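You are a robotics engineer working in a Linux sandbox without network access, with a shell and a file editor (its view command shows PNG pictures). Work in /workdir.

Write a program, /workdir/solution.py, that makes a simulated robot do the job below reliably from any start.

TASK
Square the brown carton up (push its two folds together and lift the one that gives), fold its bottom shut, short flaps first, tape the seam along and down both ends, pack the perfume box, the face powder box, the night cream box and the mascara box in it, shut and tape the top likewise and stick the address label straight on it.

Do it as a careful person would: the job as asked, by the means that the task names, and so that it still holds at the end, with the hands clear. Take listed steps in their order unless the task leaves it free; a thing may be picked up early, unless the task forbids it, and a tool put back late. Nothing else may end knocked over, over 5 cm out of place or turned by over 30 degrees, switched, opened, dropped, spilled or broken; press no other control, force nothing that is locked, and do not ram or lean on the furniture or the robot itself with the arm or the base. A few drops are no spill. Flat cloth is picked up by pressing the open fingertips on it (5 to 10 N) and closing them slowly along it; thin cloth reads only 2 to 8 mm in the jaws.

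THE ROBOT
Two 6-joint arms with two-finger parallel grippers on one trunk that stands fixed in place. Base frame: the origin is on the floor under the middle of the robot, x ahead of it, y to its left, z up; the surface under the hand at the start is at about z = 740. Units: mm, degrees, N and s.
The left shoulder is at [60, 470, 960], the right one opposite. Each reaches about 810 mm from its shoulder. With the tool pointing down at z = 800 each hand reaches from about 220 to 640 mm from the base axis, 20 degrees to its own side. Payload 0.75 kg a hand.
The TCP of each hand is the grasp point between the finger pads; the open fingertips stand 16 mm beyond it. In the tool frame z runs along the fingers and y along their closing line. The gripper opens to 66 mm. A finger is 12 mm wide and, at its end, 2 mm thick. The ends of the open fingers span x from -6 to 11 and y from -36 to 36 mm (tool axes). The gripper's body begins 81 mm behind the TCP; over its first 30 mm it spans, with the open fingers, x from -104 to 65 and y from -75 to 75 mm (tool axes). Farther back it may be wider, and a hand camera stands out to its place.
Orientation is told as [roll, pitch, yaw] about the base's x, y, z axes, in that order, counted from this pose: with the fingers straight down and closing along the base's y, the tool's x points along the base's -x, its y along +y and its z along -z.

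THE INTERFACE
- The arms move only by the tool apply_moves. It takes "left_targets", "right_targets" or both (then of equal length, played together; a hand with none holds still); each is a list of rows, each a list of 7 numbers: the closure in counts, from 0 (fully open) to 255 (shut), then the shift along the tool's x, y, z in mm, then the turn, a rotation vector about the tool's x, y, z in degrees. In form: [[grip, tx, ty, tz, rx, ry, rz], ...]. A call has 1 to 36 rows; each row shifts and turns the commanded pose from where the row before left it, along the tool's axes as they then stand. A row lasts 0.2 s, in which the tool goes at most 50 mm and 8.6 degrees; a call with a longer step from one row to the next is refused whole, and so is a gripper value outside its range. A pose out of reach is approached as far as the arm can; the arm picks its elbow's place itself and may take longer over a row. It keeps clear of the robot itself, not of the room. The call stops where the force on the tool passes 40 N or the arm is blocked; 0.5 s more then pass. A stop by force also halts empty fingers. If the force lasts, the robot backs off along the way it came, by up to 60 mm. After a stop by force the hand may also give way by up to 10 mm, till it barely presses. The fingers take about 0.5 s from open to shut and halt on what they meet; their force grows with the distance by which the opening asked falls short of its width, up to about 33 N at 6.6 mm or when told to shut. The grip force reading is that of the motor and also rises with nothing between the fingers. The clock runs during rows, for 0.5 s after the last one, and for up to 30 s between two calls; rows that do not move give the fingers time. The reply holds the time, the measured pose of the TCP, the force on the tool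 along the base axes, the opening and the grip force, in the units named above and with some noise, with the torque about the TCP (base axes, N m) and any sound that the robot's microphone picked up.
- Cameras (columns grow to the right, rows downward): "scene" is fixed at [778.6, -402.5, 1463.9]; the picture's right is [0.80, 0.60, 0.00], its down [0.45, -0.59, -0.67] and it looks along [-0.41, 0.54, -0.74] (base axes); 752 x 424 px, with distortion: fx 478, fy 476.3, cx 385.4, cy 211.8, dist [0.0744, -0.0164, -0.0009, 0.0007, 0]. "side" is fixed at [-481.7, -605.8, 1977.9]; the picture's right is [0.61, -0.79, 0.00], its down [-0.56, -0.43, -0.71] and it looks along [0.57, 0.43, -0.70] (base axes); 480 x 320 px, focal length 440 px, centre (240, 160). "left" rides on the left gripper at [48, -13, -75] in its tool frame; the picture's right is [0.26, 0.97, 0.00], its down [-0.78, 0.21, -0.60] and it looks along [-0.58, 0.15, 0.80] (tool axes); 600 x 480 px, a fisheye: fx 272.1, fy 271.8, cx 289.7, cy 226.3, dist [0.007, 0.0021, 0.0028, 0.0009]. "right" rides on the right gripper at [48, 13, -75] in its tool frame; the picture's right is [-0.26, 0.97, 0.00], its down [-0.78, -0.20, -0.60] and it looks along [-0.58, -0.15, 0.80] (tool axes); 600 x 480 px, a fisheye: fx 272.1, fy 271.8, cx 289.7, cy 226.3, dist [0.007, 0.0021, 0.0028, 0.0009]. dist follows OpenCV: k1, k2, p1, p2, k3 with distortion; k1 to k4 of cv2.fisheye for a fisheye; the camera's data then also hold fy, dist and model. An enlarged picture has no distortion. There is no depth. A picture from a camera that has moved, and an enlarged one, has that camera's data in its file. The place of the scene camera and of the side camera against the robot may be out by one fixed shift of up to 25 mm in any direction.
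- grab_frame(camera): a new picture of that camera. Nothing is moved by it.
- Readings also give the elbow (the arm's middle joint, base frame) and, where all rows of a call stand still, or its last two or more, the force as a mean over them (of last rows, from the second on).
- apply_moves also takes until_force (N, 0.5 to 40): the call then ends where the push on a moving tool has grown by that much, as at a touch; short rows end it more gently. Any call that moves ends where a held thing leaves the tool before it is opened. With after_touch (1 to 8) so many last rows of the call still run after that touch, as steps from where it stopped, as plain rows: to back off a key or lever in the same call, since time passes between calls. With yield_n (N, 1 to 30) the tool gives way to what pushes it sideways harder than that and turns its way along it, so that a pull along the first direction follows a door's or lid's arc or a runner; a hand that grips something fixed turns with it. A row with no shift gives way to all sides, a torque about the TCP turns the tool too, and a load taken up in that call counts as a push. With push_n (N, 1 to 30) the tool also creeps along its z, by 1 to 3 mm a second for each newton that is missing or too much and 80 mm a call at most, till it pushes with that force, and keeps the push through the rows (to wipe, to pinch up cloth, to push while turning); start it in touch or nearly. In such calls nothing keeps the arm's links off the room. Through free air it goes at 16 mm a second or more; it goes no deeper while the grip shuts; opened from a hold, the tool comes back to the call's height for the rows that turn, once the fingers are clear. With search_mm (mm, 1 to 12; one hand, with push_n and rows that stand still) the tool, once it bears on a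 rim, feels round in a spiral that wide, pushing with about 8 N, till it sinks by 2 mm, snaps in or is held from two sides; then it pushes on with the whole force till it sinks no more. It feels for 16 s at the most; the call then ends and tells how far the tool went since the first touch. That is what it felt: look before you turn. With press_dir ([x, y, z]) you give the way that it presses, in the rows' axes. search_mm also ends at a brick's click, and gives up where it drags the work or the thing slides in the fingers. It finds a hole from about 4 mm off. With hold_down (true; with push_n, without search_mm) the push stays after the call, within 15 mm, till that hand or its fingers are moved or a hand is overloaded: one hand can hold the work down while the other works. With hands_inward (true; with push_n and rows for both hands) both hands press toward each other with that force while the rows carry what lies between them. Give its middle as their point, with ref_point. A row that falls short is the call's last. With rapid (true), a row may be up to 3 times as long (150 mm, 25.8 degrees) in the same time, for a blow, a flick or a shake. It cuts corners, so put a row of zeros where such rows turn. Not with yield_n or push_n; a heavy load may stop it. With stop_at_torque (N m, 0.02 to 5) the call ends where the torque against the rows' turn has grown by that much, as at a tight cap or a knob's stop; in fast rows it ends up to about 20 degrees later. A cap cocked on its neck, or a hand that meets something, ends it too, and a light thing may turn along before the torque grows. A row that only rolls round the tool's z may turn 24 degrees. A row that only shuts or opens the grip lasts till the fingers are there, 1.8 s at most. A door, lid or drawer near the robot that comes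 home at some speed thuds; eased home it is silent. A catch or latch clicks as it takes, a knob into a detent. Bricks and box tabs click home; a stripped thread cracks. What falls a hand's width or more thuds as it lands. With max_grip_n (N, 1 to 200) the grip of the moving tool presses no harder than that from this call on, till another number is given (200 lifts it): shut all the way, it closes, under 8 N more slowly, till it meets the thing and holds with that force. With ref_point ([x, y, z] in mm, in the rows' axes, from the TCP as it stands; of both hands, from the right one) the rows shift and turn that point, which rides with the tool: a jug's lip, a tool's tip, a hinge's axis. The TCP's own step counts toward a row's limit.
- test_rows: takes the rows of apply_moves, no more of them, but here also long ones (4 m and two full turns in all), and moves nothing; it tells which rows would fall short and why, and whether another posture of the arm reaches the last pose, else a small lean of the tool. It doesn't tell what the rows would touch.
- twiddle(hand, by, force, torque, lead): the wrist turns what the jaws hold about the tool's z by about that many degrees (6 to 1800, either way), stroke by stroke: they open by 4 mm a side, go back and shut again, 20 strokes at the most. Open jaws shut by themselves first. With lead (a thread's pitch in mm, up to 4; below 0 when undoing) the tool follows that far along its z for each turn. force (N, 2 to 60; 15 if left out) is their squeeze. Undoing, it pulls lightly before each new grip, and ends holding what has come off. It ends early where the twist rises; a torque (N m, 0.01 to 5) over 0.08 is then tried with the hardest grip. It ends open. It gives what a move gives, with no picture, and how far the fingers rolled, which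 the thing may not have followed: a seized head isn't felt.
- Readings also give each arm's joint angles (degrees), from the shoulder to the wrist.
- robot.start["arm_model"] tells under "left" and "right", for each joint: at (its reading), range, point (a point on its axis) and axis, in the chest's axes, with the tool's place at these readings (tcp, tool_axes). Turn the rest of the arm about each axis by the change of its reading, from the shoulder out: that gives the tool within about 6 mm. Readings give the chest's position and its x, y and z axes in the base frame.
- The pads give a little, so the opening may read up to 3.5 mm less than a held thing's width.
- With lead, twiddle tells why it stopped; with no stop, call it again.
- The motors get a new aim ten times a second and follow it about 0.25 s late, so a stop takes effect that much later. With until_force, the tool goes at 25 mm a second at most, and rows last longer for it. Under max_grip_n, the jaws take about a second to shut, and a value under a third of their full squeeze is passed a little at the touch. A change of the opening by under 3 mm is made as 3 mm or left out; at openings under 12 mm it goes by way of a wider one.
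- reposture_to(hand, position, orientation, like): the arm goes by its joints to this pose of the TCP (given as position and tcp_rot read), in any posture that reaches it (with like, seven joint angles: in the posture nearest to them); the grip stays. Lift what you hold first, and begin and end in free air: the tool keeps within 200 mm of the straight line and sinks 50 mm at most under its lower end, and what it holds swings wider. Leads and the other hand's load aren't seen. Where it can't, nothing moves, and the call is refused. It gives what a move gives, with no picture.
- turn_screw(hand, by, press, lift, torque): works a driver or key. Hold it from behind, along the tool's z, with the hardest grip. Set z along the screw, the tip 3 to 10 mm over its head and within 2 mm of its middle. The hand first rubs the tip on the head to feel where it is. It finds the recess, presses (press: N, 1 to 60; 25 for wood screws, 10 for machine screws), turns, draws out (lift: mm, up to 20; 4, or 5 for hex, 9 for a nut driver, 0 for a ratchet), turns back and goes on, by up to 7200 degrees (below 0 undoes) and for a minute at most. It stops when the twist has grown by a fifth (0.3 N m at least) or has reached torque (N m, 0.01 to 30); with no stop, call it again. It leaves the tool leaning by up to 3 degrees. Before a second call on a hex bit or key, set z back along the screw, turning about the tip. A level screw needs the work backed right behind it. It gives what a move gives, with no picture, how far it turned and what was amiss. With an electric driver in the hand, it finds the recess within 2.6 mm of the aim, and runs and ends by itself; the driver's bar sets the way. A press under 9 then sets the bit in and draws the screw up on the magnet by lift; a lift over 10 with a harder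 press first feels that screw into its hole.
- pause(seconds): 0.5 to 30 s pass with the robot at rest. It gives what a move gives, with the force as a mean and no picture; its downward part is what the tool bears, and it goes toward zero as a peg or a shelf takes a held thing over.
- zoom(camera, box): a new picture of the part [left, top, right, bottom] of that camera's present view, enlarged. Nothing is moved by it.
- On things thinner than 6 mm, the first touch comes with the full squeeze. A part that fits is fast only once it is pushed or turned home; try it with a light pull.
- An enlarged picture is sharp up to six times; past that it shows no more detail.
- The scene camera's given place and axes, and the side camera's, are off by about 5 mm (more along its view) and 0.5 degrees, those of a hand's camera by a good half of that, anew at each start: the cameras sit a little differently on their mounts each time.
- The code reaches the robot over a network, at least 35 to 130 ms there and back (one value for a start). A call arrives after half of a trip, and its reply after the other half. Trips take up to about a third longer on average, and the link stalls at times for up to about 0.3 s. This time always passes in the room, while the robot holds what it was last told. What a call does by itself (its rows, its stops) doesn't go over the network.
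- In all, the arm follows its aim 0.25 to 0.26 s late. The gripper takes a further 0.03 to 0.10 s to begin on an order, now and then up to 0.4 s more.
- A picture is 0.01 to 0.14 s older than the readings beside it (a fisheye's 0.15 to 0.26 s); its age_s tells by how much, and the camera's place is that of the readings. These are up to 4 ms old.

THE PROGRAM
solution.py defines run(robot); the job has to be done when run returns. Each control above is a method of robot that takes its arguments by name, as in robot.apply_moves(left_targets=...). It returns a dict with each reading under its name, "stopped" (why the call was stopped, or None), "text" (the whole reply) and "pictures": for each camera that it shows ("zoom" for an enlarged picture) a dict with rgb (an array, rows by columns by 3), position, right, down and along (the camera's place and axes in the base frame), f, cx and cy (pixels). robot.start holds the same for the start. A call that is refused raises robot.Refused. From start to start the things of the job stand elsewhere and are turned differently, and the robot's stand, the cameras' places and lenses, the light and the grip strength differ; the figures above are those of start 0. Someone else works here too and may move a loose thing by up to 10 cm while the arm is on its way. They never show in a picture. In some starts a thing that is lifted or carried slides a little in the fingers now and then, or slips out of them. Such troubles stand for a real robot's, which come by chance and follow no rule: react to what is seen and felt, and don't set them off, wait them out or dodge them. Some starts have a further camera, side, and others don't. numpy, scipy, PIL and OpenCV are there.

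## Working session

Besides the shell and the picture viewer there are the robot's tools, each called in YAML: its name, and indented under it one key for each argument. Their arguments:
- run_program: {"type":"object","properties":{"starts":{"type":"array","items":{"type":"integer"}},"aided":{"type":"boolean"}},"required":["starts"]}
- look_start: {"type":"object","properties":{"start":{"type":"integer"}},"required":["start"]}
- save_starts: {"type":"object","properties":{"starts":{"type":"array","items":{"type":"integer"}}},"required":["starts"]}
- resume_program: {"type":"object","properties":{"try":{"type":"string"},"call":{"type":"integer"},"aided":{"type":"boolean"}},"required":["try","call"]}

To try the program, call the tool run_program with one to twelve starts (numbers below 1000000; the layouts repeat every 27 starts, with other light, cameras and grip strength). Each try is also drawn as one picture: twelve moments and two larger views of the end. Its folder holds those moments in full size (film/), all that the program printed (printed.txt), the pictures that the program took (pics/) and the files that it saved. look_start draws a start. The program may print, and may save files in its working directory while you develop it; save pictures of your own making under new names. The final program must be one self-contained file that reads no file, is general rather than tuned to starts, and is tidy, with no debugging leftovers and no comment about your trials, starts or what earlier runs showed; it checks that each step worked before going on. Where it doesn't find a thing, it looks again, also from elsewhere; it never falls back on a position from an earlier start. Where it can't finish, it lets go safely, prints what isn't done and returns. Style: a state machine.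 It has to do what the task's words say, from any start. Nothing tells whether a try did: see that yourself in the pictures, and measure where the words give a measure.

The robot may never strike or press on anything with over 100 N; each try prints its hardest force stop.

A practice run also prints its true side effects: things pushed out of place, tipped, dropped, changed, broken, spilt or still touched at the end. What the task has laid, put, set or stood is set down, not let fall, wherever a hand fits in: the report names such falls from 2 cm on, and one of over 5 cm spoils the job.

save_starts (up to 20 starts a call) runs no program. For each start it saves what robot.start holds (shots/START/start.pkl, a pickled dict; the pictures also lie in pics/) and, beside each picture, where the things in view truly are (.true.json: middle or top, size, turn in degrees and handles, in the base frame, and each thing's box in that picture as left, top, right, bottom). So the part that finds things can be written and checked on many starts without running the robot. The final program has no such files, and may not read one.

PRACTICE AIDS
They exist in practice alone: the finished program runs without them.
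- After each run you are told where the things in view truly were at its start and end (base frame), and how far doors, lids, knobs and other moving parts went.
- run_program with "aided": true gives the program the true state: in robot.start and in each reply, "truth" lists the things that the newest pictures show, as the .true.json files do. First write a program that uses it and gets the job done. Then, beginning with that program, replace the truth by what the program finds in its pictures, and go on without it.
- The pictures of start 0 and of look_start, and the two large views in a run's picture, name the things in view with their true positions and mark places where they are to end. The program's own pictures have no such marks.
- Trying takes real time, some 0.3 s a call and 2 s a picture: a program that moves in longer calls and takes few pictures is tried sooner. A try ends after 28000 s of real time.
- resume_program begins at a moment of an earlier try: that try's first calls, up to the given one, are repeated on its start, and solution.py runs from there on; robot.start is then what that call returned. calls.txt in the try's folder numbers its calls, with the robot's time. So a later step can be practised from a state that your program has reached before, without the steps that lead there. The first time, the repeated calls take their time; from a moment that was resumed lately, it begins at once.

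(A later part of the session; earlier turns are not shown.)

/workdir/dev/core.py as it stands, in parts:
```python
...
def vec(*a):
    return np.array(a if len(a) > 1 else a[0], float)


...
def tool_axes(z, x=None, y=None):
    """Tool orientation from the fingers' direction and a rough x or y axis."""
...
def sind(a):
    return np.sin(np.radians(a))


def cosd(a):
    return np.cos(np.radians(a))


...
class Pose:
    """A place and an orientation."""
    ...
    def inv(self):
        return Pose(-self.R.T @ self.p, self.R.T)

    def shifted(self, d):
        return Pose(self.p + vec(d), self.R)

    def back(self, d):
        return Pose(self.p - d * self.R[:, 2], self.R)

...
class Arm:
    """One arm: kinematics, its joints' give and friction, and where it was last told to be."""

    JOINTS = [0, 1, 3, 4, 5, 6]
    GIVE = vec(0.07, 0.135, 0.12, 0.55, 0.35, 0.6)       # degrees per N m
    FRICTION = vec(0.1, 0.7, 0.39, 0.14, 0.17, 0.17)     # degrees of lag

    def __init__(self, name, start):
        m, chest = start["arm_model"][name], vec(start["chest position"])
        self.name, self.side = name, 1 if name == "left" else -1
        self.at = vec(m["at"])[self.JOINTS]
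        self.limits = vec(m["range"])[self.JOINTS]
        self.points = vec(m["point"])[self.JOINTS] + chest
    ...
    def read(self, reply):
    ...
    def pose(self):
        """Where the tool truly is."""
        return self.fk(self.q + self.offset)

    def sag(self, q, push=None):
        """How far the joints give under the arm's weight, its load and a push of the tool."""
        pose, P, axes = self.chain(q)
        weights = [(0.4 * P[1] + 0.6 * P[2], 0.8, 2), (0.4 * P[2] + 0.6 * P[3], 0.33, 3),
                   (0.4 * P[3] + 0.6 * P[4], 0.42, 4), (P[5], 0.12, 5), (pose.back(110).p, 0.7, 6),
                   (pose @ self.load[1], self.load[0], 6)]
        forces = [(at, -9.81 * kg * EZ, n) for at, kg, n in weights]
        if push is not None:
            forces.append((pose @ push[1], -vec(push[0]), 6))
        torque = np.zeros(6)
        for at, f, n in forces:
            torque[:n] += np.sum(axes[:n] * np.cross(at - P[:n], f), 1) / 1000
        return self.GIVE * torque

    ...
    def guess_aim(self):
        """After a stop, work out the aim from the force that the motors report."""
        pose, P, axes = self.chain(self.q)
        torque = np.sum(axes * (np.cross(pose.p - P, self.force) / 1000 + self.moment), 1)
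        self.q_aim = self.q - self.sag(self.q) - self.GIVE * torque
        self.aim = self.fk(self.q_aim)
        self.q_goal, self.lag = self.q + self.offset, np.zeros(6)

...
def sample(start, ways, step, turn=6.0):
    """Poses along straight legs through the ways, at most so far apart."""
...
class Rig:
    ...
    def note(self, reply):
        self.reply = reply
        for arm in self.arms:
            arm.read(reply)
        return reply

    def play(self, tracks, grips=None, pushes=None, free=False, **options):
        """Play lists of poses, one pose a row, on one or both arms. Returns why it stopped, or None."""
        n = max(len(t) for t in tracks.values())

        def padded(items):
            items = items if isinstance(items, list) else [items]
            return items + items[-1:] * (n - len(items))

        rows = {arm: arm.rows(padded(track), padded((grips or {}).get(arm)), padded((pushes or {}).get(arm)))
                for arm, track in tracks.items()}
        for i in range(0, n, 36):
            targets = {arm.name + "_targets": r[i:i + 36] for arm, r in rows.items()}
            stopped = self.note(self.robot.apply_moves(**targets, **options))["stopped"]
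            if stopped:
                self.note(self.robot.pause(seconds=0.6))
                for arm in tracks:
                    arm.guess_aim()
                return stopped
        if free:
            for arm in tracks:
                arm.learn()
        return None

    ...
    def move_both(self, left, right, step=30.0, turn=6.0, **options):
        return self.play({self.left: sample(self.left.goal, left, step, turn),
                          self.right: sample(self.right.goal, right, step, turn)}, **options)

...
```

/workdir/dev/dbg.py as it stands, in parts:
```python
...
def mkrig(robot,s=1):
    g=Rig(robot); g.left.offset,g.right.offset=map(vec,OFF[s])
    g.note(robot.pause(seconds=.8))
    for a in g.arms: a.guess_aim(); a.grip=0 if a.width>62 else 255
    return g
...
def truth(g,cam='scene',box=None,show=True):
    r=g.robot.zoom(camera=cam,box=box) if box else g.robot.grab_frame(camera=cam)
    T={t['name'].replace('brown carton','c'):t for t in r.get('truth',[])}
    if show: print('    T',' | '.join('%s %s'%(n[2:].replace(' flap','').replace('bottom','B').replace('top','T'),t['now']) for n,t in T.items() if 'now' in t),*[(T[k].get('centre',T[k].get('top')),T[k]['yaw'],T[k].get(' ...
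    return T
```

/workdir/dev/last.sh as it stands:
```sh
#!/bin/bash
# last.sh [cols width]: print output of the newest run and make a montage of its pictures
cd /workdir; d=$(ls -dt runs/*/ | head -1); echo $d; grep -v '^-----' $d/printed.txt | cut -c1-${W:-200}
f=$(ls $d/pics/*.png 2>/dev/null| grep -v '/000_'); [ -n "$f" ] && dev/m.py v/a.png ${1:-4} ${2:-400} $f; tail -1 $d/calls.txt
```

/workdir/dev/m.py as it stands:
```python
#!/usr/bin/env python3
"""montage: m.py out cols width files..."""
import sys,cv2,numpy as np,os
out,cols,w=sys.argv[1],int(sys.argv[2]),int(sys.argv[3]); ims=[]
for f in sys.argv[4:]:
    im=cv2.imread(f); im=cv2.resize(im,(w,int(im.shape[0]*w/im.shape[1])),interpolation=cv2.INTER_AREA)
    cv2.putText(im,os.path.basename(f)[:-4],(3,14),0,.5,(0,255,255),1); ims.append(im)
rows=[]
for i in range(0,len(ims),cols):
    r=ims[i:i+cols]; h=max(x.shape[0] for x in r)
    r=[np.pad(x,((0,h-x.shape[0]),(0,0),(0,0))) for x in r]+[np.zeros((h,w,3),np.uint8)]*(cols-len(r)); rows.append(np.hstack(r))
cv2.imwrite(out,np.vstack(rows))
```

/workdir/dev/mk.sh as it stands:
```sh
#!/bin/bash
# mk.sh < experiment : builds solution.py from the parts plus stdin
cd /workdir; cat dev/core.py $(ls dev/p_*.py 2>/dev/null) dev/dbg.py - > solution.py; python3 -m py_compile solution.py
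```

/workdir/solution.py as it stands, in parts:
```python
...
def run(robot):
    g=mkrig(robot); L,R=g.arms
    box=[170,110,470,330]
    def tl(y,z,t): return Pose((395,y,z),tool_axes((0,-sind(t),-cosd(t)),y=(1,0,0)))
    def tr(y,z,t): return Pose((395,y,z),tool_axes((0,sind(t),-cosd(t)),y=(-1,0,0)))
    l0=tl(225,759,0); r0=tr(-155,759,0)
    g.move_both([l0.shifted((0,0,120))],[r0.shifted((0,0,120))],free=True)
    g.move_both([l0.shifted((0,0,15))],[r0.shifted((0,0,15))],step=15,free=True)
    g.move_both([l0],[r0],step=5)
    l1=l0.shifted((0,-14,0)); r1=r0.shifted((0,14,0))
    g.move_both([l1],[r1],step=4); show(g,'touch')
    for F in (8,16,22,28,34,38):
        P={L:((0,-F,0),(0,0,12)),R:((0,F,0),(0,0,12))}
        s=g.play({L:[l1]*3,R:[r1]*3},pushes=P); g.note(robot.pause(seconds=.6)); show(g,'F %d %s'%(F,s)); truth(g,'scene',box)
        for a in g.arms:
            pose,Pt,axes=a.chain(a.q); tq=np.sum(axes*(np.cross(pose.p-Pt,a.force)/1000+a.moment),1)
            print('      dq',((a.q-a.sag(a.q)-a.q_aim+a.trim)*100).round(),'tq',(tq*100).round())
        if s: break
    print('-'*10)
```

run_program:
  starts: [1]
  aided: true

```text
start 1: the program ran to its end; ended at 25 s after 23 calls; force stops 0; side effects: pc carton back is still touched; pc carton left is still touched; picture: runs/009_start1/film.png
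truly, at the start (base frame, mm): perfume box middle [323.0, 280.0, 757.0], turned 13.0 degrees; brown carton inside top [355.0, 105.0, 813.0], turned -90.0 degrees; face powder box middle [459.0, -317.0, 752.0], turned -10.0 degrees; night cream box middle [473.0, 291.0, 758.0], turned 164.0 degrees; mascara box middle [359.0, -225.0, 751.0], turned 175.0 degrees; address label middle [513.0, -240.0, 815.0], turned -90.0 degrees; brown carton left bottom flap middle [318.0, 135.0, 748.0], turned to 0.0 degrees (shut 90.0, open 0.0); brown carton front bottom flap middle [314.0, 105.0, 742.0], turned to 0.0 degrees (shut 90.0, open 0.0); brown carton left wall middle [395.0, 135.0, 748.0], turned to 2.0 degrees (shut 90.0, open 0.0); brown carton back bottom flap middle [314.0, -35.0, 751.0], turned to 0.0 degrees (shut 90.0, open 0.0); brown carton right bottom flap middle [318.0, -65.0, 744.0], turned to -0.0 degrees (shut 90.0, open 0.0); brown carton left top flap middle [472.0, 135.0, 748.0], turned to 0.0 degrees (shut 90.0, open 0.0); brown carton front top flap middle [476.0, 105.0, 742.0], turned to 0.0 degrees (shut 90.0, open 0.0); brown carton back wall middle [395.0, -35.0, 751.0], turned to 178.0 degrees (shut 90.0, open 0.0); brown carton right wall middle [395.0, -65.0, 744.0], turned to 2.0 degrees (shut 90.0, open 0.0); brown carton back top flap middle [476.0, -35.0, 751.0], turned to 0.0 degrees (shut 90.0, open 0.0)
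truly, at the end (base frame, mm): perfume box middle [323.0, 280.0, 757.0], turned 13.0 degrees; brown carton inside top [366.0, 107.0, 815.0], turned -90.0 degrees; face powder box middle [459.0, -317.0, 752.0], turned -10.0 degrees; night cream box middle [473.0, 291.0, 758.0], turned 164.0 degrees; mascara box middle [359.0, -225.0, 751.0], turned 175.0 degrees; address label middle [513.0, -240.0, 815.0], turned -90.0 degrees; brown carton left wall middle [405.0, 137.0, 750.0], turned to 2.0 degrees (shut 90.0, open 0.0); brown carton right wall middle [405.0, -64.0, 746.0], turned to 2.0 degrees (shut 90.0, open 0.0); brown carton back wall middle [405.0, -33.0, 752.0], turned to 178.0 degrees (shut 90.0, open 0.0); brown carton left bottom flap middle [328.0, 137.0, 749.0], turned to 0.0 degrees (shut 90.0, open 0.0); brown carton left top flap middle [483.0, 137.0, 750.0], turned to 0.0 degrees (shut 90.0, open 0.0); brown carton right top flap middle [483.0, -63.0, 746.0], turned to -0.0 degrees (shut 90.0, open 0.0); brown carton right bottom flap middle [328.0, -63.0, 746.0], turned to -0.0 degrees (shut 90.0, open 0.0); brown carton front bottom flap middle [324.0, 107.0, 743.0], turned to 0.0 degrees (shut 90.0, open 0.0); brown carton back top flap middle [487.0, -33.0, 752.0], turned to 0.0 degrees (shut 90.0, open 0.0); brown carton front top flap middle [487.0, 107.0, 743.0], turned to 0.0 degrees (shut 90.0, open 0.0)
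truly, parts that move: brown carton left bottom flap turns from 90 (shut) to 0 (open) degrees: 0 at the start, 0 to 0 on the way, 0 at the end; brown carton front bottom flap turns from 90 (shut) to 0 (open) degrees: 0 at the start, 0 to 0 on the way, 0 at the end; brown carton left wall turns from 90 (shut) to 0 (open) degrees: 2 at the start, 2 to 2 on the way, 2 at the end; brown carton back bottom flap turns from 90 (shut) to 0 (open) degrees: 0 at the start, 0 to 0 on the way, 0 at the end; brown carton right bottom flap turns from 90 (shut) to 0 (open) degrees: -0 at the start, -0 to -0 on the way, -0 at the end; brown carton left top flap turns from 90 (shut) to 0 (open) degrees: 0 at the start, 0 to 0 on the way, 0 at the end; brown carton front top flap turns from 90 (shut) to 0 (open) degrees: 0 at the start, 0 to 0 on the way, 0 at the end; brown carton back wall turns from 90 (shut) to 0 (open) degrees: 178 at the start, 178 to 178 on the way, 178 at the end
2.  48. -70.] tq [-121.   82.  207.  -48.  124.  -11.]
F 22 None t 17.3  
    l [399.7 210.3 759.1] z[   0.   -1. -100.] y[100.   1.   0.] e [ 4.7 -0.7  0.1] F [-3.4  7.8  0.3] w 66.1
    r [ 400.6 -138.3  760.3] z[   1.    2. -100.] y[-100.   -0.   -1.] e [5.6 2.7 1.3] F [-0.8 -6.2  0.4] w 66.1
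    T left wall 2.0 | right wall 2.0 | back wall 178.0 | left B 0.0 | left T 0.0 | right T -0.0 | right B -0.0 | front B 0.0 | back T 0.0 | front T 0.0 ([360.0, 107.0, 814.0], -90.0, None)
      dq [-113.   -1.   41.  -88.   72.  -56.] tq [-161.  140.  304.  -78.  149.  -17.]
      dq [-109.   -7.   43.  -65.   46. -119.] tq [-159.   96.  201.  -84.  116.  -25.]
F 28 None t 19.9  
    l [401.5 210.1 759.1] z[   1.   -2. -100.] y[100.   1.   1.] e [ 6.5 -0.9  0.1] F [-1.8  7.9  0.1] w 66.1
    r [ 401.5 -138.6  760.3] z[   1.    2. -100.] y[-100.    0.   -1.] e [6.5 2.4 1.3] F [-1.4 -8.4  0.1] w 66.1
    T left wall 2.0 | right wall 2.0 | back wall 178.0 | left B 0.0 | left T 0.0 | right T -0.0 | right B -0.0 | front B 0.0 | back T 0.0 | front T 0.0 ([361.0, 107.0, 814.0], -90.0, None)
      dq [-141.   14.   53. -124.   65.  -71.] tq [-198.  132.  264. -102.  132.  -27.]
      dq [-136.    8.   58.  -94.   72. -127.] tq [-214.  152.  285.  -94.  156.  -24.]
F 34 None t 22.4  
    l [402.6 210.4 759.3] z[   1.   -2. -100.] y[100.   1.   1.] e [ 7.6 -0.6  0.3] F [-2.5 10.1 -0.5] w 66.1
    r [ 402.9 -138.4  760.8] z[   1.    3. -100.] y[-100.    0.   -1.] e [7.9 2.6 1.8] F [-0.7 -9.2 -0.3] w 66.1
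    T left wall 2.0 | right wall 2.0 | back wall 178.0 | left B 0.0 | left T 0.0 | right T -0.0 | right B -0.0 | front B 0.0 | back T 0.0 | front T 0.0 ([363.0, 107.0, 814.0], -90.0, None)
      dq [-177.   25.   67. -126.   82. -130.] tq [-246.  192.  351. -132.  166.  -36.]
      dq [-162.   13.   82. -126.   71. -133.] tq [-257.  174.  301. -120.  163.  -36.]
F 38 None t 24.9  
    l [406.2 210.  760.2] z[   1.   -3. -100.] y[100.   1.   1.] e [11.2 -1.   1.2] F [ 0.1 10.  -0.5] w 66.1
    r [ 405.3 -138.8  761.1] z[   1.    4. -100.] y[-100.    0.   -1.] e [10.3  2.2  2.1] F [ -0.8 -11.3  -0.5] w 66.1
    T left wall 2.0 | right wall 2.0 | back wall 178.0 | left B 0.0 | left T 0.0 | right T -0.0 | right B -0.0 | front B 0.0 | back T 0.0 | front T 0.0 ([366.0, 107.0, 815.0], -90.0, None)
      dq [-215.   32.   55. -139.   62. -187.] tq [-308.  157.  270. -155.  131.  -40.]
      dq [-210.   20.   91. -103.   59. -211.] tq [-331.  206.  357. -131.  183.  -31.]
----------
```

```bash
cd /workdir; W=130 dev/last.sh | head -14
```

```text
runs/009_start1/
touch t 9.9  
    l [395.2 210.9 758. ] z[  -1.    0. -100.] y[100.   0.  -1.] e [ 0.2 -0.1 -1. ] F [-3.4  2.5  1. ] w 66.1
    r [ 395.  -140.7  758.8] z[   0.   -0. -100.] y[-100.   -0.   -0.] e [ 0.   0.3 -0.2] F [-3.3 -4.4  1.3] w 66.1
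F 8 None t 12.3  
    l [395.2 209.2 758. ] z[  -0.    0. -100.] y[100.   1.  -0.] e [ 0.2 -1.8 -1. ] F [-3.2  3.8  1.5] w 66.1
    r [ 395.6 -139.2  758.9] z[   0.    0. -100.] y[-100.   -0.   -0.] e [ 0.7  1.8 -0.1] F [-1.9 -3.9  2.2] w 66.1
    T left wall 2.0 | right wall 2.0 | back wall 178.0 | left B 0.0 | left T 0.0 | right T -0.0 | right B -0.0 | front B 0.0 | bac
      dq [-13. -20.  17. -58.  46.  55.] tq [-49.  33. 169. -10.  94.   3.]
      dq [-17. -37.  33. -56.  21.  -9.] tq [-63.   1. 131. -25. 104.  -7.]
F 16 None t 14.8  
    l [397.  209.6 758. ] z[   0.   -0. -100.] y[100.   1.   0.] e [ 2.  -1.4 -1. ] F [-2.1  5.1  2.2] w 66.1
    r [ 397.  -138.9  759.3] z[  -0.    1. -100.] y[-100.    0.    0.] e [2.1 2.1 0.3] F [-1.9 -5.8  0.9] w 66.1
    T left wall 2.0 | right wall 2.0 | back wall 178.0 | left B 0.0 | left T 0.0 | right T -0.0 | right B -0.0 | front B 0.0 | bac
```

```bash
cd /workdir; python3 - <<'E'
s=open('dev/core.py').read()
s=s.replace("vec(0.07, 0.135, 0.12, 0.55, 0.35, 0.6) ","vec(0.68, 0.22, 0.2, 0.9, 0.45, 4.8)    ")
s=s.replace("P[2], 0.8, 2)","P[2], 0.48, 2)").replace("P[3], 0.33, 3)","P[3], 0.2, 3)").replace("P[4], 0.42, 4), (P[5], 0.12, 5), (pose.back(110).p, 0.7, 6)","P[4], 0.25, 4), (P[5], 0.07, 5), (pose.back(110).p, 0.42, 6)")
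open('dev/core.py','w').write(s)
E
sed -i 's/print(.-.\*10)/print("-"*1500)/' solution.py; sed -n '/^def run/,$p' solution.py | sed 's/(8,16,22,28,34,38)/(8,14,20,25,30,35)/; s/\[l1\]\*3,R:\[r1\]\*3/[l1]*4,R:[r1]*4/' > /tmp/e.py; dev/mk.sh < /tmp/e.py
```

```text
(no output)
```

run_program:
  starts: [1]
  aided: true

```text
start 1: the program ran to its end; ended at 27 s after 24 calls; force stops 0; side effects: pc carton back is still touched; pc carton left is still touched; picture: runs/010_start1/film.png
truly, at the start (base frame, mm): perfume box middle [323.0, 280.0, 757.0], turned 13.0 degrees; brown carton inside top [355.0, 105.0, 813.0], turned -90.0 degrees; face powder box middle [459.0, -317.0, 752.0], turned -10.0 degrees; night cream box middle [473.0, 291.0, 758.0], turned 164.0 degrees; mascara box middle [359.0, -225.0, 751.0], turned 175.0 degrees; address label middle [513.0, -240.0, 815.0], turned -90.0 degrees; brown carton left bottom flap middle [318.0, 135.0, 748.0], turned to 0.0 degrees (shut 90.0, open 0.0); brown carton front bottom flap middle [314.0, 105.0, 742.0], turned to 0.0 degrees (shut 90.0, open 0.0); brown carton left wall middle [395.0, 135.0, 748.0], turned to 2.0 degrees (shut 90.0, open 0.0); brown carton back bottom flap middle [314.0, -35.0, 751.0], turned to 0.0 degrees (shut 90.0, open 0.0); brown carton right bottom flap middle [318.0, -65.0, 744.0], turned to -0.0 degrees (shut 90.0, open 0.0); brown carton left top flap middle [472.0, 135.0, 748.0], turned to 0.0 degrees (shut 90.0, open 0.0); brown carton front top flap middle [476.0, 105.0, 742.0], turned to 0.0 degrees (shut 90.0, open 0.0); brown carton back wall middle [395.0, -35.0, 751.0], turned to 178.0 degrees (shut 90.0, open 0.0); brown carton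 right wall middle [395.0, -65.0, 744.0], turned to 2.0 degrees (shut 90.0, open 0.0); brown carton back top flap middle [476.0, -35.0, 751.0], turned to 0.0 degrees (shut 90.0, open 0.0)
truly, at the end (base frame, mm): perfume box middle [323.0, 280.0, 757.0], turned 13.0 degrees; brown carton inside top [356.0, 106.0, 813.0], turned -90.0 degrees; face powder box middle [459.0, -317.0, 752.0], turned -10.0 degrees; night cream box middle [473.0, 291.0, 758.0], turned 164.0 degrees; mascara box middle [359.0, -225.0, 751.0], turned 175.0 degrees; address label middle [513.0, -240.0, 815.0], turned -90.0 degrees; brown carton left wall middle [396.0, 136.0, 748.0], turned to 2.0 degrees (shut 90.0, open 0.0); brown carton right wall middle [396.0, -64.0, 744.0], turned to 2.0 degrees (shut 90.0, open 0.0); brown carton back wall middle [396.0, -34.0, 751.0], turned to 178.0 degrees (shut 90.0, open 0.0); brown carton left bottom flap middle [318.0, 136.0, 748.0], turned to 0.0 degrees (shut 90.0, open 0.0); brown carton right bottom flap middle [318.0, -64.0, 744.0], turned to -0.0 degrees (shut 90.0, open 0.0); brown carton left top flap middle [473.0, 136.0, 748.0], turned to 0.0 degrees (shut 90.0, open 0.0); brown carton right top flap middle [473.0, -64.0, 744.0], turned to -0.0 degrees (shut 90.0, open 0.0); brown carton front bottom flap middle [314.0, 106.0, 742.0], turned to 0.0 degrees (shut 90.0, open 0.0); brown carton back bottom flap middle [314.0, -34.0, 751.0], turned to 0.0 degrees (shut 90.0, open 0.0); brown carton back top flap middle [477.0, -34.0, 751.0], turned to 0.0 degrees (shut 90.0, open 0.0)
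truly, parts that move: brown carton left bottom flap turns from 90 (shut) to 0 (open) degrees: 0 at the start, 0 to 0 on the way, 0 at the end; brown carton front bottom flap turns from 90 (shut) to 0 (open) degrees: 0 at the start, 0 to 0 on the way, 0 at the end; brown carton left wall turns from 90 (shut) to 0 (open) degrees: 2 at the start, 2 to 2 on the way, 2 at the end; brown carton back bottom flap turns from 90 (shut) to 0 (open) degrees: 0 at the start, 0 to 0 on the way, 0 at the end; brown carton right bottom flap turns from 90 (shut) to 0 (open) degrees: -0 at the start, -0 to -0 on the way, -0 at the end; brown carton left top flap turns from 90 (shut) to 0 (open) degrees: 0 at the start, 0 to 0 on the way, 0 at the end; brown carton front top flap turns from 90 (shut) to 0 (open) degrees: 0 at the start, 0 to 0 on the way, 0 at the end; brown carton back wall turns from 90 (shut) to 0 (open) degrees: 178 at the start, 178 to 178 on the way, 178 at the end
| left B 0.0 | right B -0.0 | left T 0.0 | right T -0.0 | front B 0.0 | back B 0.0 | back T 0.0 ([356.0, 106.0, 814.0], -90.0, None)
      dq [-678.   56.  150. -324.  193.   37.] tq [-983.  349.  854. -341.  433.    3.]
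      dq [-678.   45.  193. -300.  164.   13.] tq [-963.  400.  822. -319.  457.  -19.]
F 35 stopped in row 3 (left hand): the arm was blocked (hand on something outside); the commanded pose is now the measured one t 27.1  
    l [395.2 209.2 758. ] z[  -0.   -0. -100.] y[100.   1.  -0.] e [0. 0. 0.] F [ 0.4 -0.2  0.6] w 66.1
    r [ 394.5 -139.5  758.6] z[  -0.    1. -100.] y[-100.    0.    0.] e [0. 0. 0.] F [-1.1 -1.3  0.2] w 66.1
    T left wall 2.0 | right wall 2.0 | back wall 178.0 | left B 0.0 | right B -0.0 | left T 0.0 | right T -0.0 | front B 0.0 | back B 0.0 | back T 0.0 ([356.0, 106.0, 813.0], -90.0, None)
      dq [ 13.  -7. -29. -17.  19.  15.] tq [ -6. -35. -30.  -2.  -8.   2.]
      dq [ 15.  -5.  16.  34. -21.  19.] tq [-11.   9.  46.   5.  17.   4.]
------------------------------------------------------------------------------------------------------------------------------------------------------------------------------------------------------------------------------------------------------------------------------------------------------------------------------------------------------------------------------------------------------------------------------------------------------------------------------------------------------------------------------------------------------------------------------------------------------------------------------------------------------------------------------------------------------------------------------------------------------------------------------------------------------------------------------------------------------------------------------------------------------------------------------------------------------------------------------------------------------------------------------------------------------------------------------------------------------------------------------------------------------------------------------------------------------------------------------------------------------------------------------------------------------------------------------------------------------------------------------------------------------------------------------------------------------------------------------------------------------------------------------------------------------------
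```

```bash
cd /workdir; W=130 dev/last.sh 
```

```text
runs/010_start1/
touch t 9.9  
    l [395.2 211.  758.3] z[  -1.    1. -100.] y[100.   0.  -1.] e [ 0.2 -0.  -0.7] F [-3.4  2.5  1. ] w 66.1
    r [ 394.5 -141.8  758. ] z[   0.    0. -100.] y[-100.    0.   -0.] e [-0.4 -0.8 -1. ] F [-3.3 -4.4  1.3] w 66.1
F 8 None t 12.5  
    l [394.2 208.9 758. ] z[  -0.    0. -100.] y[100.   1.  -0.] e [-0.8 -2.1 -1. ] F [-2.2  8.7  2.2] w 66.1
    r [ 393.7 -139.7  758.5] z[  -0.    0. -100.] y[-100.    1.    0.] e [-1.3  1.3 -0.5] F [ -4.3 -11.8   1.2] w 66.1
    T left wall 2.0 | right wall 2.0 | back wall 178.0 | left B 0.0 | right B -0.0 | left T 0.0 | right T -0.0 | front B 0.0 | bac
      dq [-163.  -12.   37.  -95.   68.   51.] tq [-237.   65.  264.  -70.  154.    4.]
      dq [-178.  -37.   83.  -59.   33.   14.] tq [-250.  160.  408.  -81.  215.    0.]
F 14 None t 15.2  
    l [395.  209.5 757.8] z[  -0.    0. -100.] y[100.   1.  -0.] e [ 0.  -1.5 -1.2] F [-2.  14.4  2.2] w 66.1
    r [ 394.4 -139.3  758.4] z[   0.    0. -100.] y[-100.    0.   -0.] e [-0.5  1.7 -0.6] F [  0.1 -13.8   1. ] w 66.1
    T left wall 2.0 | right wall 2.0 | back wall 178.0 | left B 0.0 | right B -0.0 | left T 0.0 | right T -0.0 | front B 0.0 | bac
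      dq [-313.   11.   61. -158.  104.   39.] tq [-435.  129.  396. -156.  214.    5.]
      dq [-313.  -14.  113. -133.   53.   14.] tq [-457.  187.  397. -140.  234.   -5.]
F 20 None t 17.9  
    l [395.  209.6 757.8] z[  -0.    0. -100.] y[100.   1.  -0.] e [ 0.  -1.4 -1.2] F [-2.5 19.8  2.3] w 66.1
    r [ 394.5 -139.2  758.4] z[   0.    0. -100.] y[-100.    0.   -0.] e [-0.4  1.8 -0.6] F [ -3.3 -21.7   1.1] w 66.1
    T left wall 2.0 | right wall 2.0 | back wall 178.0 | left B 0.0 | right B -0.0 | left T 0.0 | right T -0.0 | front B 0.0 | bac
      dq [-450.   28.   94. -220.  138.   38.] tq [-596.  210.  559. -215.  300.   -2.]
      dq [-450.    7.  143. -196.   95.   14.] tq [-600.  303.  671. -204.  357.  -13.]
F 25 None t 20.7  
    l [394.9 209.6 757.7] z[  -0.    0. -100.] y[100.   1.  -0.] e [-0.1 -1.4 -1.3] F [-2.5 24.5  2.7] w 66.1
    r [ 394.5 -139.2  758.3] z[   0.    0. -100.] y[-100.    0.   -0.] e [-0.4  1.8 -0.7] F [ -1.4 -24.3   0.9] w 66.1
    T left wall 2.0 | right wall 2.0 | back wall 178.0 | left B 0.0 | right B -0.0 | left T 0.0 | right T -0.0 | front B 0.0 | bac
      dq [-564.   42.  122. -272.  165.   38.] tq [-749.  256.  673. -273.  360.   -6.]
      dq [-564.   25.  171. -248.  127.   14.] tq [-756.  348.  721. -255.  393.   -9.]
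F 30 None t 23.4  
    l [394.9 209.7 757.7] z[  -0.    0. -100.] y[100.   1.  -0.] e [-0.1 -1.3 -1.3] F [-2.8 31.5  2.3] w 66.1
    r [ 394.7 -139.1  758.3] z[   0.    0. -100.] y[-100.    0.   -0.] e [-0.2  1.9 -0.7] F [  0.2 -29.1   1.1] w 66.1
    T left wall 2.0 | right wall 2.0 | back wall 178.0 | left B 0.0 | right B -0.0 | left T 0.0 | right T -0.0 | front B 0.0 | bac
      dq [-678.   56.  150. -324.  193.   37.] tq [-983.  349.  854. -341.  433.    3.]
      dq [-678.   45.  193. -300.  164.   13.] tq [-963.  400.  822. -319.  457.  -19.]
F 35 stopped in row 3 (left hand): the arm was blocked (hand on something outside); the commanded pose is now the measured one t 2
    l [395.2 209.2 758. ] z[  -0.   -0. -100.] y[100.   1.  -0.] e [0. 0. 0.] F [ 0.4 -0.2  0.6] w 66.1
    r [ 394.5 -139.5  758.6] z[  -0.    1. -100.] y[-100.    0.    0.] e [0. 0. 0.] F [-1.1 -1.3  0.2] w 66.1
    T left wall 2.0 | right wall 2.0 | back wall 178.0 | left B 0.0 | right B -0.0 | left T 0.0 | right T -0.0 | front B 0.0 | bac
      dq [ 13.  -7. -29. -17.  19.  15.] tq [ -6. -35. -30.  -2.  -8.   2.]
      dq [ 15.  -5.  16.  34. -21.  19.] tq [-11.   9.  46.   5.  17.   4.]
24 27.1 s zoom
```

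```bash
cd /workdir; python3 - <<'E'
s=open('dev/core.py').read()
s=s.replace('''                self.note(self.robot.pause(seconds=0.6))
                for arm in tracks:
                    arm.guess_aim()
                return stopped''','''                self.note(self.robot.pause(seconds=0.6))
                for arm in tracks:
                    arm.guess_aim()
                return stopped''')
open('dev/core.py','w').write(s)
E
cat >> dev/dbg.py <<'E'
def campose(a): return a.pose@Pose((48,-13*a.side,-75),np.array([[.26*a.side,.97,0],[-.78,.21*a.side,-.6],[-.58,.15*a.side,.8]]).T)
def peek(g,a,P,half=60,show=True):
    c=campose(a).inv()@vec(P); r=np.hypot(c[0],c[1]); t=np.arctan2(r,c[2])*272/r; u,v=290+c[0]*t,226+c[1]*t
    u,v=np.clip(u,half,600-half),np.clip(v,half,480-half)
    return truth(g,a.name,[int(u-half),int(v-half),int(u+half),int(v+half)],show)
def end(): print('-'*1500)
E
dev/mk.sh <<'E'
def run(robot):
    g=mkrig(robot); L,R=g.arms
    l0=Pose((395,245,765),tool_axes((0,-.5,-1),x=(0,1,0))); r0=Pose((395,-170,765),tool_axes((0,.5,-1),x=(0,-1,0)))
    g.move_both([l0.shifted((0,0,120))],[r0.shifted((0,0,120))],free=True)
    g.move_both([l0],[r0],free=True)
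    peek(g,L,(440,205,745),40,0);peek(g,L,(350,205,745),40,0);peek(g,R,(440,-135,745),40,0);peek(g,R,(350,-135,745),40,0)
    g.move_both([l0.shifted((0,0,120))],[r0.shifted((0,0,120))],free=True)
    l0=Pose((300,215,780),tool_axes((.0,-.2,-1),x=(-1,0,0))); r0=Pose((290,-145,780),tool_axes((0,.2,-1),x=(-1,0,0)))
    g.move_both([l0.shifted((0,0,120)),l0],[r0.shifted((0,0,120)),r0],free=True)
    peek(g,L,(350,205,745),40,0);peek(g,R,(350,-135,745),40,0);peek(g,L,(280,195,745),40,0);peek(g,R,(280,-125,745),40,0)
    end()
E
```

```text
(no output)
```

run_program:
  starts: [1]

```text
start 1: the program ran to its end; ended at 15 s after 14 calls; force stops 1, the hardest at 47 N; side effects: pc scent is still touched; picture: runs/011_start1/film.png
truly, at the start (base frame, mm): perfume box middle [323.0, 280.0, 757.0], turned 13.0 degrees; brown carton inside top [355.0, 105.0, 813.0], turned -90.0 degrees; face powder box middle [459.0, -317.0, 752.0], turned -10.0 degrees; night cream box middle [473.0, 291.0, 758.0], turned 164.0 degrees; mascara box middle [359.0, -225.0, 751.0], turned 175.0 degrees; address label middle [513.0, -240.0, 815.0], turned -90.0 degrees; brown carton left bottom flap middle [318.0, 135.0, 748.0], turned to 0.0 degrees (shut 90.0, open 0.0); brown carton front bottom flap middle [314.0, 105.0, 742.0], turned to 0.0 degrees (shut 90.0, open 0.0); brown carton left wall middle [395.0, 135.0, 748.0], turned to 2.0 degrees (shut 90.0, open 0.0); brown carton back bottom flap middle [314.0, -35.0, 751.0], turned to 0.0 degrees (shut 90.0, open 0.0); brown carton right bottom flap middle [318.0, -65.0, 744.0], turned to -0.0 degrees (shut 90.0, open 0.0); brown carton left top flap middle [472.0, 135.0, 748.0], turned to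 0.0 degrees (shut 90.0, open 0.0); brown carton front top flap middle [476.0, 105.0, 742.0], turned to 0.0 degrees (shut 90.0, open 0.0); brown carton back wall middle [395.0, -35.0, 751.0], turned to 178.0 degrees (shut 90.0, open 0.0); brown carton right wall middle [395.0, -65.0, 744.0], turned to 2.0 degrees (shut 90.0, open 0.0); brown carton back top flap middle [476.0, -35.0, 751.0], turned to 0.0 degrees (shut 90.0, open 0.0)
truly, at the end (base frame, mm): perfume box middle [319.0, 279.0, 757.0], turned 11.0 degrees; brown carton inside top [355.0, 105.0, 813.0], turned -90.0 degrees; face powder box middle [459.0, -317.0, 752.0], turned -10.0 degrees; night cream box middle [473.0, 291.0, 758.0], turned 163.0 degrees; mascara box middle [359.0, -225.0, 751.0], turned 176.0 degrees; address label middle [513.0, -240.0, 815.0], turned -90.0 degrees; brown carton left bottom flap middle [318.0, 135.0, 748.0], turned to 0.0 degrees (shut 90.0, open 0.0); brown carton right bottom flap middle [318.0, -65.0, 744.0], turned to -0.0 degrees (shut 90.0, open 0.0); brown carton front bottom flap middle [314.0, 105.0, 742.0], turned to 0.0 degrees (shut 90.0, open 0.0); brown carton back bottom flap middle [314.0, -35.0, 751.0], turned to 0.0 degrees (shut 90.0, open 0.0); brown carton left wall middle [395.0, 135.0, 748.0], turned to 2.0 degrees (shut 90.0, open 0.0); brown carton right wall middle [395.0, -65.0, 744.0], turned to 2.0 degrees (shut 90.0, open 0.0); brown carton back wall middle [395.0, -35.0, 751.0], turned to 178.0 degrees (shut 90.0, open 0.0); brown carton left top flap middle [472.0, 135.0, 748.0], turned to 0.0 degrees (shut 90.0, open 0.0); brown carton right top flap middle [472.0, -65.0, 744.0], turned to -0.0 degrees (shut 90.0, open 0.0);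 brown carton front top flap middle [476.0, 105.0, 742.0], turned to 0.0 degrees (shut 90.0, open 0.0)
truly, parts that move: brown carton left bottom flap turns from 90 (shut) to 0 (open) degrees: 0 at the start, 0 to 0 on the way, 0 at the end; brown carton front bottom flap turns from 90 (shut) to 0 (open) degrees: 0 at the start, 0 to 0 on the way, 0 at the end; brown carton left wall turns from 90 (shut) to 0 (open) degrees: 2 at the start, 2 to 2 on the way, 2 at the end; brown carton back bottom flap turns from 90 (shut) to 0 (open) degrees: 0 at the start, 0 to 0 on the way, 0 at the end; brown carton right bottom flap turns from 90 (shut) to 0 (open) degrees: -0 at the start, -0 to -0 on the way, -0 at the end; brown carton left top flap turns from 90 (shut) to 0 (open) degrees: 0 at the start, 0 to 0 on the way, 0 at the end; brown carton front top flap turns from 90 (shut) to 0 (open) degrees: 0 at the start, 0 to 0 on the way, 0 at the end; brown carton back wall turns from 90 (shut) to 0 (open) degrees: 178 at the start, 178 to 178 on the way, 178 at the end
---------------------------------------------------------------------------------------------------------------------------------------------------------------------------------------------------------------------------------------------------------------------------------------------------------------------------------------------------------------------------------------------------------------------------------------------------------------------------------------------------------------------------------------------------------------------------------------------------------------------------------------------------------------------------------------------------------------------------------------------------------------------------------------------------------------------------------------------------------------------------------------------------------------------------------------------------------------------------------------------------------------------------------------------------------------------------------------------------------------------------------------------------------------------------------------------------------------------------------------------------------------------------------------------------------------------------------------------------------------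---------------------------------------------------------------------------------------------------------------------------------------------------------------------------------------------
```

```bash
cd /workdir; W=130 dev/last.sh 4 450
```

```text
runs/011_start1/
14 15.3 s zoom
```

View /workdir/v/a.png

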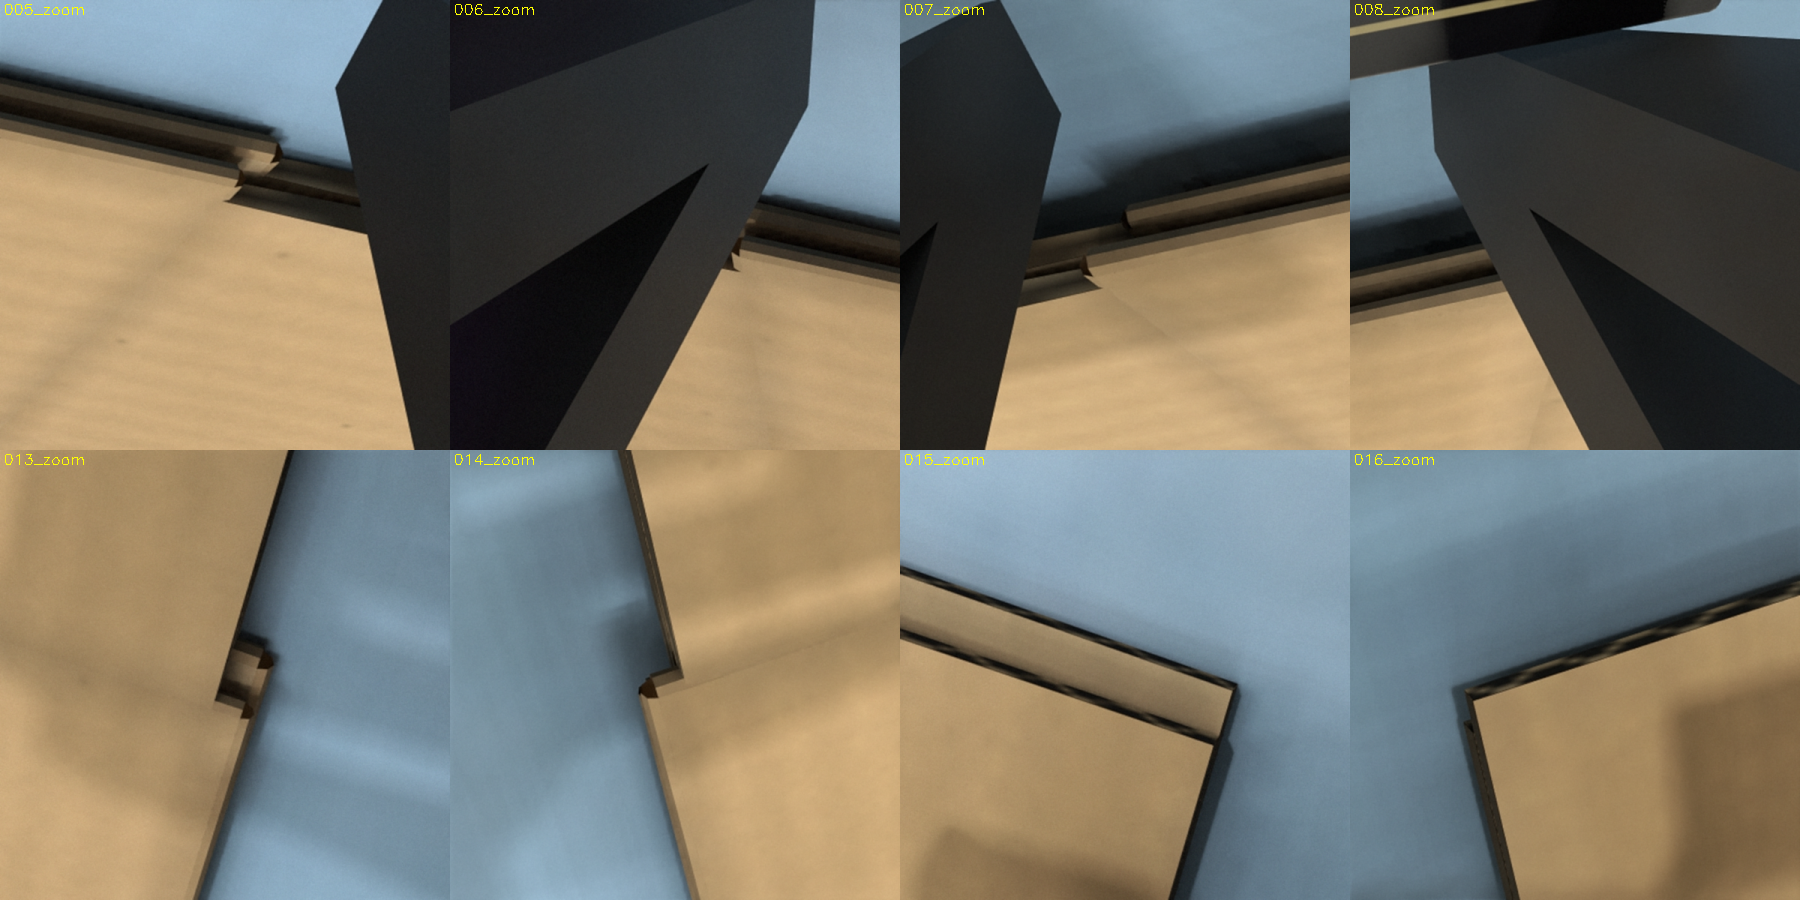

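```bash
cd /workdir
dev/mk.sh <<'E'
def run(robot):
    g=mkrig(robot); L,R=g.arms
    box=[170,110,470,330]
    # contact corner of the fingertip: tool (-6,0,16)
    def tl(y,z,t): return Pose((395,y,z),tool_axes((0,-sind(t),-cosd(t)),y=(1,0,0)))@Pose((6,0,-16))
    def tr(y,z,t): return Pose((395,y,z),tool_axes((0,sind(t),-cosd(t)),y=(-1,0,0)))@Pose((6,0,-16))
    g.move_both([tl(215,860,0)],[tr(-145,860,0)],free=True)
    for a,za,b,zb in((25,749,0,746),(25,749,-12,743),(12,745,12,749.5)):
        T=truth(g,'scene',box,0); y0=T['c left wall']['centre'][1]+70
        l0=tl(y0+10,za,a); r0=tr(y0-350,zb,b)
        g.move_both([l0.shifted((0,0,40)),l0.shifted((0,0,15))],[r0.shifted((0,0,40)),r0.shifted((0,0,15))],step=15,free=True)
        g.move_both([l0],[r0],step=5)
        l1=l0.shifted((0,-11,0)); r1=r0.shifted((0,11,0))
        g.move_both([l1],[r1],step=4)
        for F,dz in((10,0),(20,0),(28,0),(28,8),(28,16),(28,30),(28,50)):
            P={L:((0,-F,-3),(-6,0,14)),R:((0,F,0),(-6,0,14))}
            s=g.play({L:[l1]*3,R:sample(R.goal,[r1.shifted((0,dz*dz/680,dz))],4)+[r1.shifted((0,dz*dz/680,dz))]*2},pushes=P)
            T=truth(g,'scene',box,0); print(a,b,F,dz,s,L.pose.p-l1.p,R.pose.p-r1.p,L.force,R.force,[(T[k]['now'],T[k]['centre'][2]) for k in('c left wall','c right wall') if k in T])
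            if s or T['c right wall']['now']>4: end(); return
        g.play({L:[l1]*8,R:sample(R.goal,[r1],7)},pushes={L:((0,-5,0),(-6,0,14)),R:((0,5,0),(-6,0,14))})
        g.move_both([l0,l0.shifted((0,0,40))],[r0,r0.shifted((0,0,40))],step=10)
    end()
E
```

```text
(no output)
```

run_program:
  starts: [1]
  aided: true

```text
start 1: the program ran to its end; ended at 38 s after 36 calls; force stops 0; side effects: pc carton is still touched; pc carton left is still touched; pc carton back is still touched; picture: runs/012_start1/film.png
truly, at the start (base frame, mm): perfume box middle [323.0, 280.0, 757.0], turned 13.0 degrees; brown carton inside top [355.0, 105.0, 813.0], turned -90.0 degrees; face powder box middle [459.0, -317.0, 752.0], turned -10.0 degrees; night cream box middle [473.0, 291.0, 758.0], turned 164.0 degrees; mascara box middle [359.0, -225.0, 751.0], turned 175.0 degrees; address label middle [513.0, -240.0, 815.0], turned -90.0 degrees; brown carton left bottom flap middle [318.0, 135.0, 748.0], turned to 0.0 degrees (shut 90.0, open 0.0); brown carton front bottom flap middle [314.0, 105.0, 742.0], turned to 0.0 degrees (shut 90.0, open 0.0); brown carton left wall middle [395.0, 135.0, 748.0], turned to 2.0 degrees (shut 90.0, open 0.0); brown carton back bottom flap middle [314.0, -35.0, 751.0], turned to 0.0 degrees (shut 90.0, open 0.0); brown carton right bottom flap middle [318.0, -65.0, 744.0], turned to -0.0 degrees (shut 90.0, open 0.0); brown carton left top flap middle [472.0, 135.0, 748.0], turned to 0.0 degrees (shut 90.0, open 0.0); brown carton front top flap middle [476.0, 105.0, 742.0], turned to 0.0 degrees (shut 90.0, open 0.0); brown carton back wall middle [395.0, -35.0, 751.0], turned to 178.0 degrees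 (shut 90.0, open 0.0); brown carton right wall middle [395.0, -65.0, 744.0], turned to 2.0 degrees (shut 90.0, open 0.0); brown carton back top flap middle [476.0, -35.0, 751.0], turned to 0.0 degrees (shut 90.0, open 0.0)
truly, at the end (base frame, mm): perfume box middle [323.0, 286.0, 757.0], turned 15.0 degrees; brown carton inside top [358.0, 109.0, 814.0], turned -90.0 degrees; face powder box middle [459.0, -317.0, 752.0], turned -10.0 degrees; night cream box middle [473.0, 291.0, 758.0], turned 164.0 degrees; mascara box middle [359.0, -225.0, 751.0], turned 175.0 degrees; address label middle [513.0, -240.0, 815.0], turned -90.0 degrees; brown carton right wall middle [397.0, -61.0, 751.0], turned to 7.7 degrees (shut 90.0, open 0.0); brown carton left wall middle [397.0, 140.0, 756.0], turned to 7.7 degrees (shut 90.0, open 0.0); brown carton back wall middle [397.0, -30.0, 764.0], turned to 172.3 degrees (shut 90.0, open 0.0); brown carton left bottom flap middle [320.0, 140.0, 756.0], turned to 0.0 degrees (shut 90.0, open 0.0); brown carton right bottom flap middle [320.0, -61.0, 751.0], turned to 0.0 degrees (shut 90.0, open 0.0); brown carton right top flap middle [475.0, -61.0, 751.0], turned to -0.0 degrees (shut 90.0, open 0.0); brown carton left top flap middle [475.0, 140.0, 756.0], turned to 0.0 degrees (shut 90.0, open 0.0); brown carton back bottom flap middle [316.0, -30.0, 764.0], turned to 0.0 degrees (shut 90.0, open 0.0); brown carton back top flap middle [479.0, -30.0, 764.0], turned to 0.0 degrees (shut 90.0, open 0.0); brown carton front bottom flap middle [316.0, 109.0, 743.0], turned to 0.1 degrees (shut 90.0, open 0.0)
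truly, parts that move: brown carton left bottom flap turns from 90 (shut) to 0 (open) degrees: 0 at the start, 0 to 0 on the way, 0 at the end; brown carton front bottom flap turns from 90 (shut) to 0 (open) degrees: 0 at the start, 0 to 0.1 on the way, 0.1 at the end; brown carton left wall turns from 90 (shut) to 0 (open) degrees: 2 at the start, 2 to 7.7 on the way, 7.7 at the end; brown carton back bottom flap turns from 90 (shut) to 0 (open) degrees: 0 at the start, 0 to 0 on the way, 0 at the end; brown carton right bottom flap turns from 90 (shut) to 0 (open) degrees: -0 at the start, -0 to -0 on the way, 0 at the end; brown carton left top flap turns from 90 (shut) to 0 (open) degrees: 0 at the start, 0 to 0 on the way, 0 at the end; brown carton front top flap turns from 90 (shut) to 0 (open) degrees: 0 at the start, 0 to 0 on the way, 0 at the end; brown carton back wall turns from 90 (shut) to 0 (open) degrees: 178 at the start, 172.3 to 178 on the way, 172.3 at the end
.  4.8] [-3.2 27.6  8. ] [  2.5 -24.4  -4. ] [(2.0, 749.0), (2.0, 748.0)]
25 0 28 16 None [ 1.2 -4.6  1.6] [ 0.1  2.6 13.5] [-3.7 28.1  8.3] [  1.1 -24.5  -3.3] [(2.0, 751.0), (2.0, 755.0)]
25 0 28 30 None [ 1.3 -4.5  1.6] [ 0.2  3.9 29.3] [-4.  27.9  9.6] [  0.7 -23.1  -2.4] [(2.0, 754.0), (2.0, 768.0)]
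25 0 28 50 None [ 1.5 -4.5  1.7] [ 1.6  7.5 51.7] [-3.9 26.  11.7] [  0.7 -22.3  -1. ] [(2.1, 758.0), (2.0, 784.0)]
25 -12 10 0 None [ 0.  -0.8 -0.8] [0.2 1.6 0.4] [-2.2  8.5  3.4] [ -3.4 -11.8   1.6] [(2.0, 749.0), (2.0, 744.0)]
25 -12 20 0 None [ 0.  -0.6 -0.9] [0.2 2.  0.2] [-3.5 19.5  3.8] [ -1.1 -19.8   2.8] [(2.0, 749.0), (2.0, 744.0)]
25 -12 28 0 None [-0.1 -0.5 -1. ] [0.3 2.  0.1] [-3.6 27.4  2.7] [ -1.  -27.2   1.9] [(2.0, 749.0), (2.0, 744.0)]
25 -12 28 8 None [ 0.2 -0.4 -0.9] [-0.1  2.2  3.8] [-2.9 26.9  2.4] [  2.5 -23.6  -3.5] [(3.4, 751.0), (3.4, 745.0)]
25 -12 28 16 None [ 0.4 -0.1 -0.8] [ 1.   3.8 14.5] [-3.1 26.9  2.2] [  2.1 -23.   -2.2] [(7.7, 756.0), (7.7, 751.0)]
------------------------------------------------------------------------------------------------------------------------------------------------------------------------------------------------------------------------------------------------------------------------------------------------------------------------------------------------------------------------------------------------------------------------------------------------------------------------------------------------------------------------------------------------------------------------------------------------------------------------------------------------------------------------------------------------------------------------------------------------------------------------------------------------------------------------------------------------------------------------------------------------------------------------------------------------------------------------------------------------------------------------------------------------------------------------------------------------------------------------------------------------------------------------------------------------------------------------------------------------------------------------------------------------------------------------------------------------------------------------------------------------------------------------------------------------------------------------------------------------------------------------------------------------------------
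```

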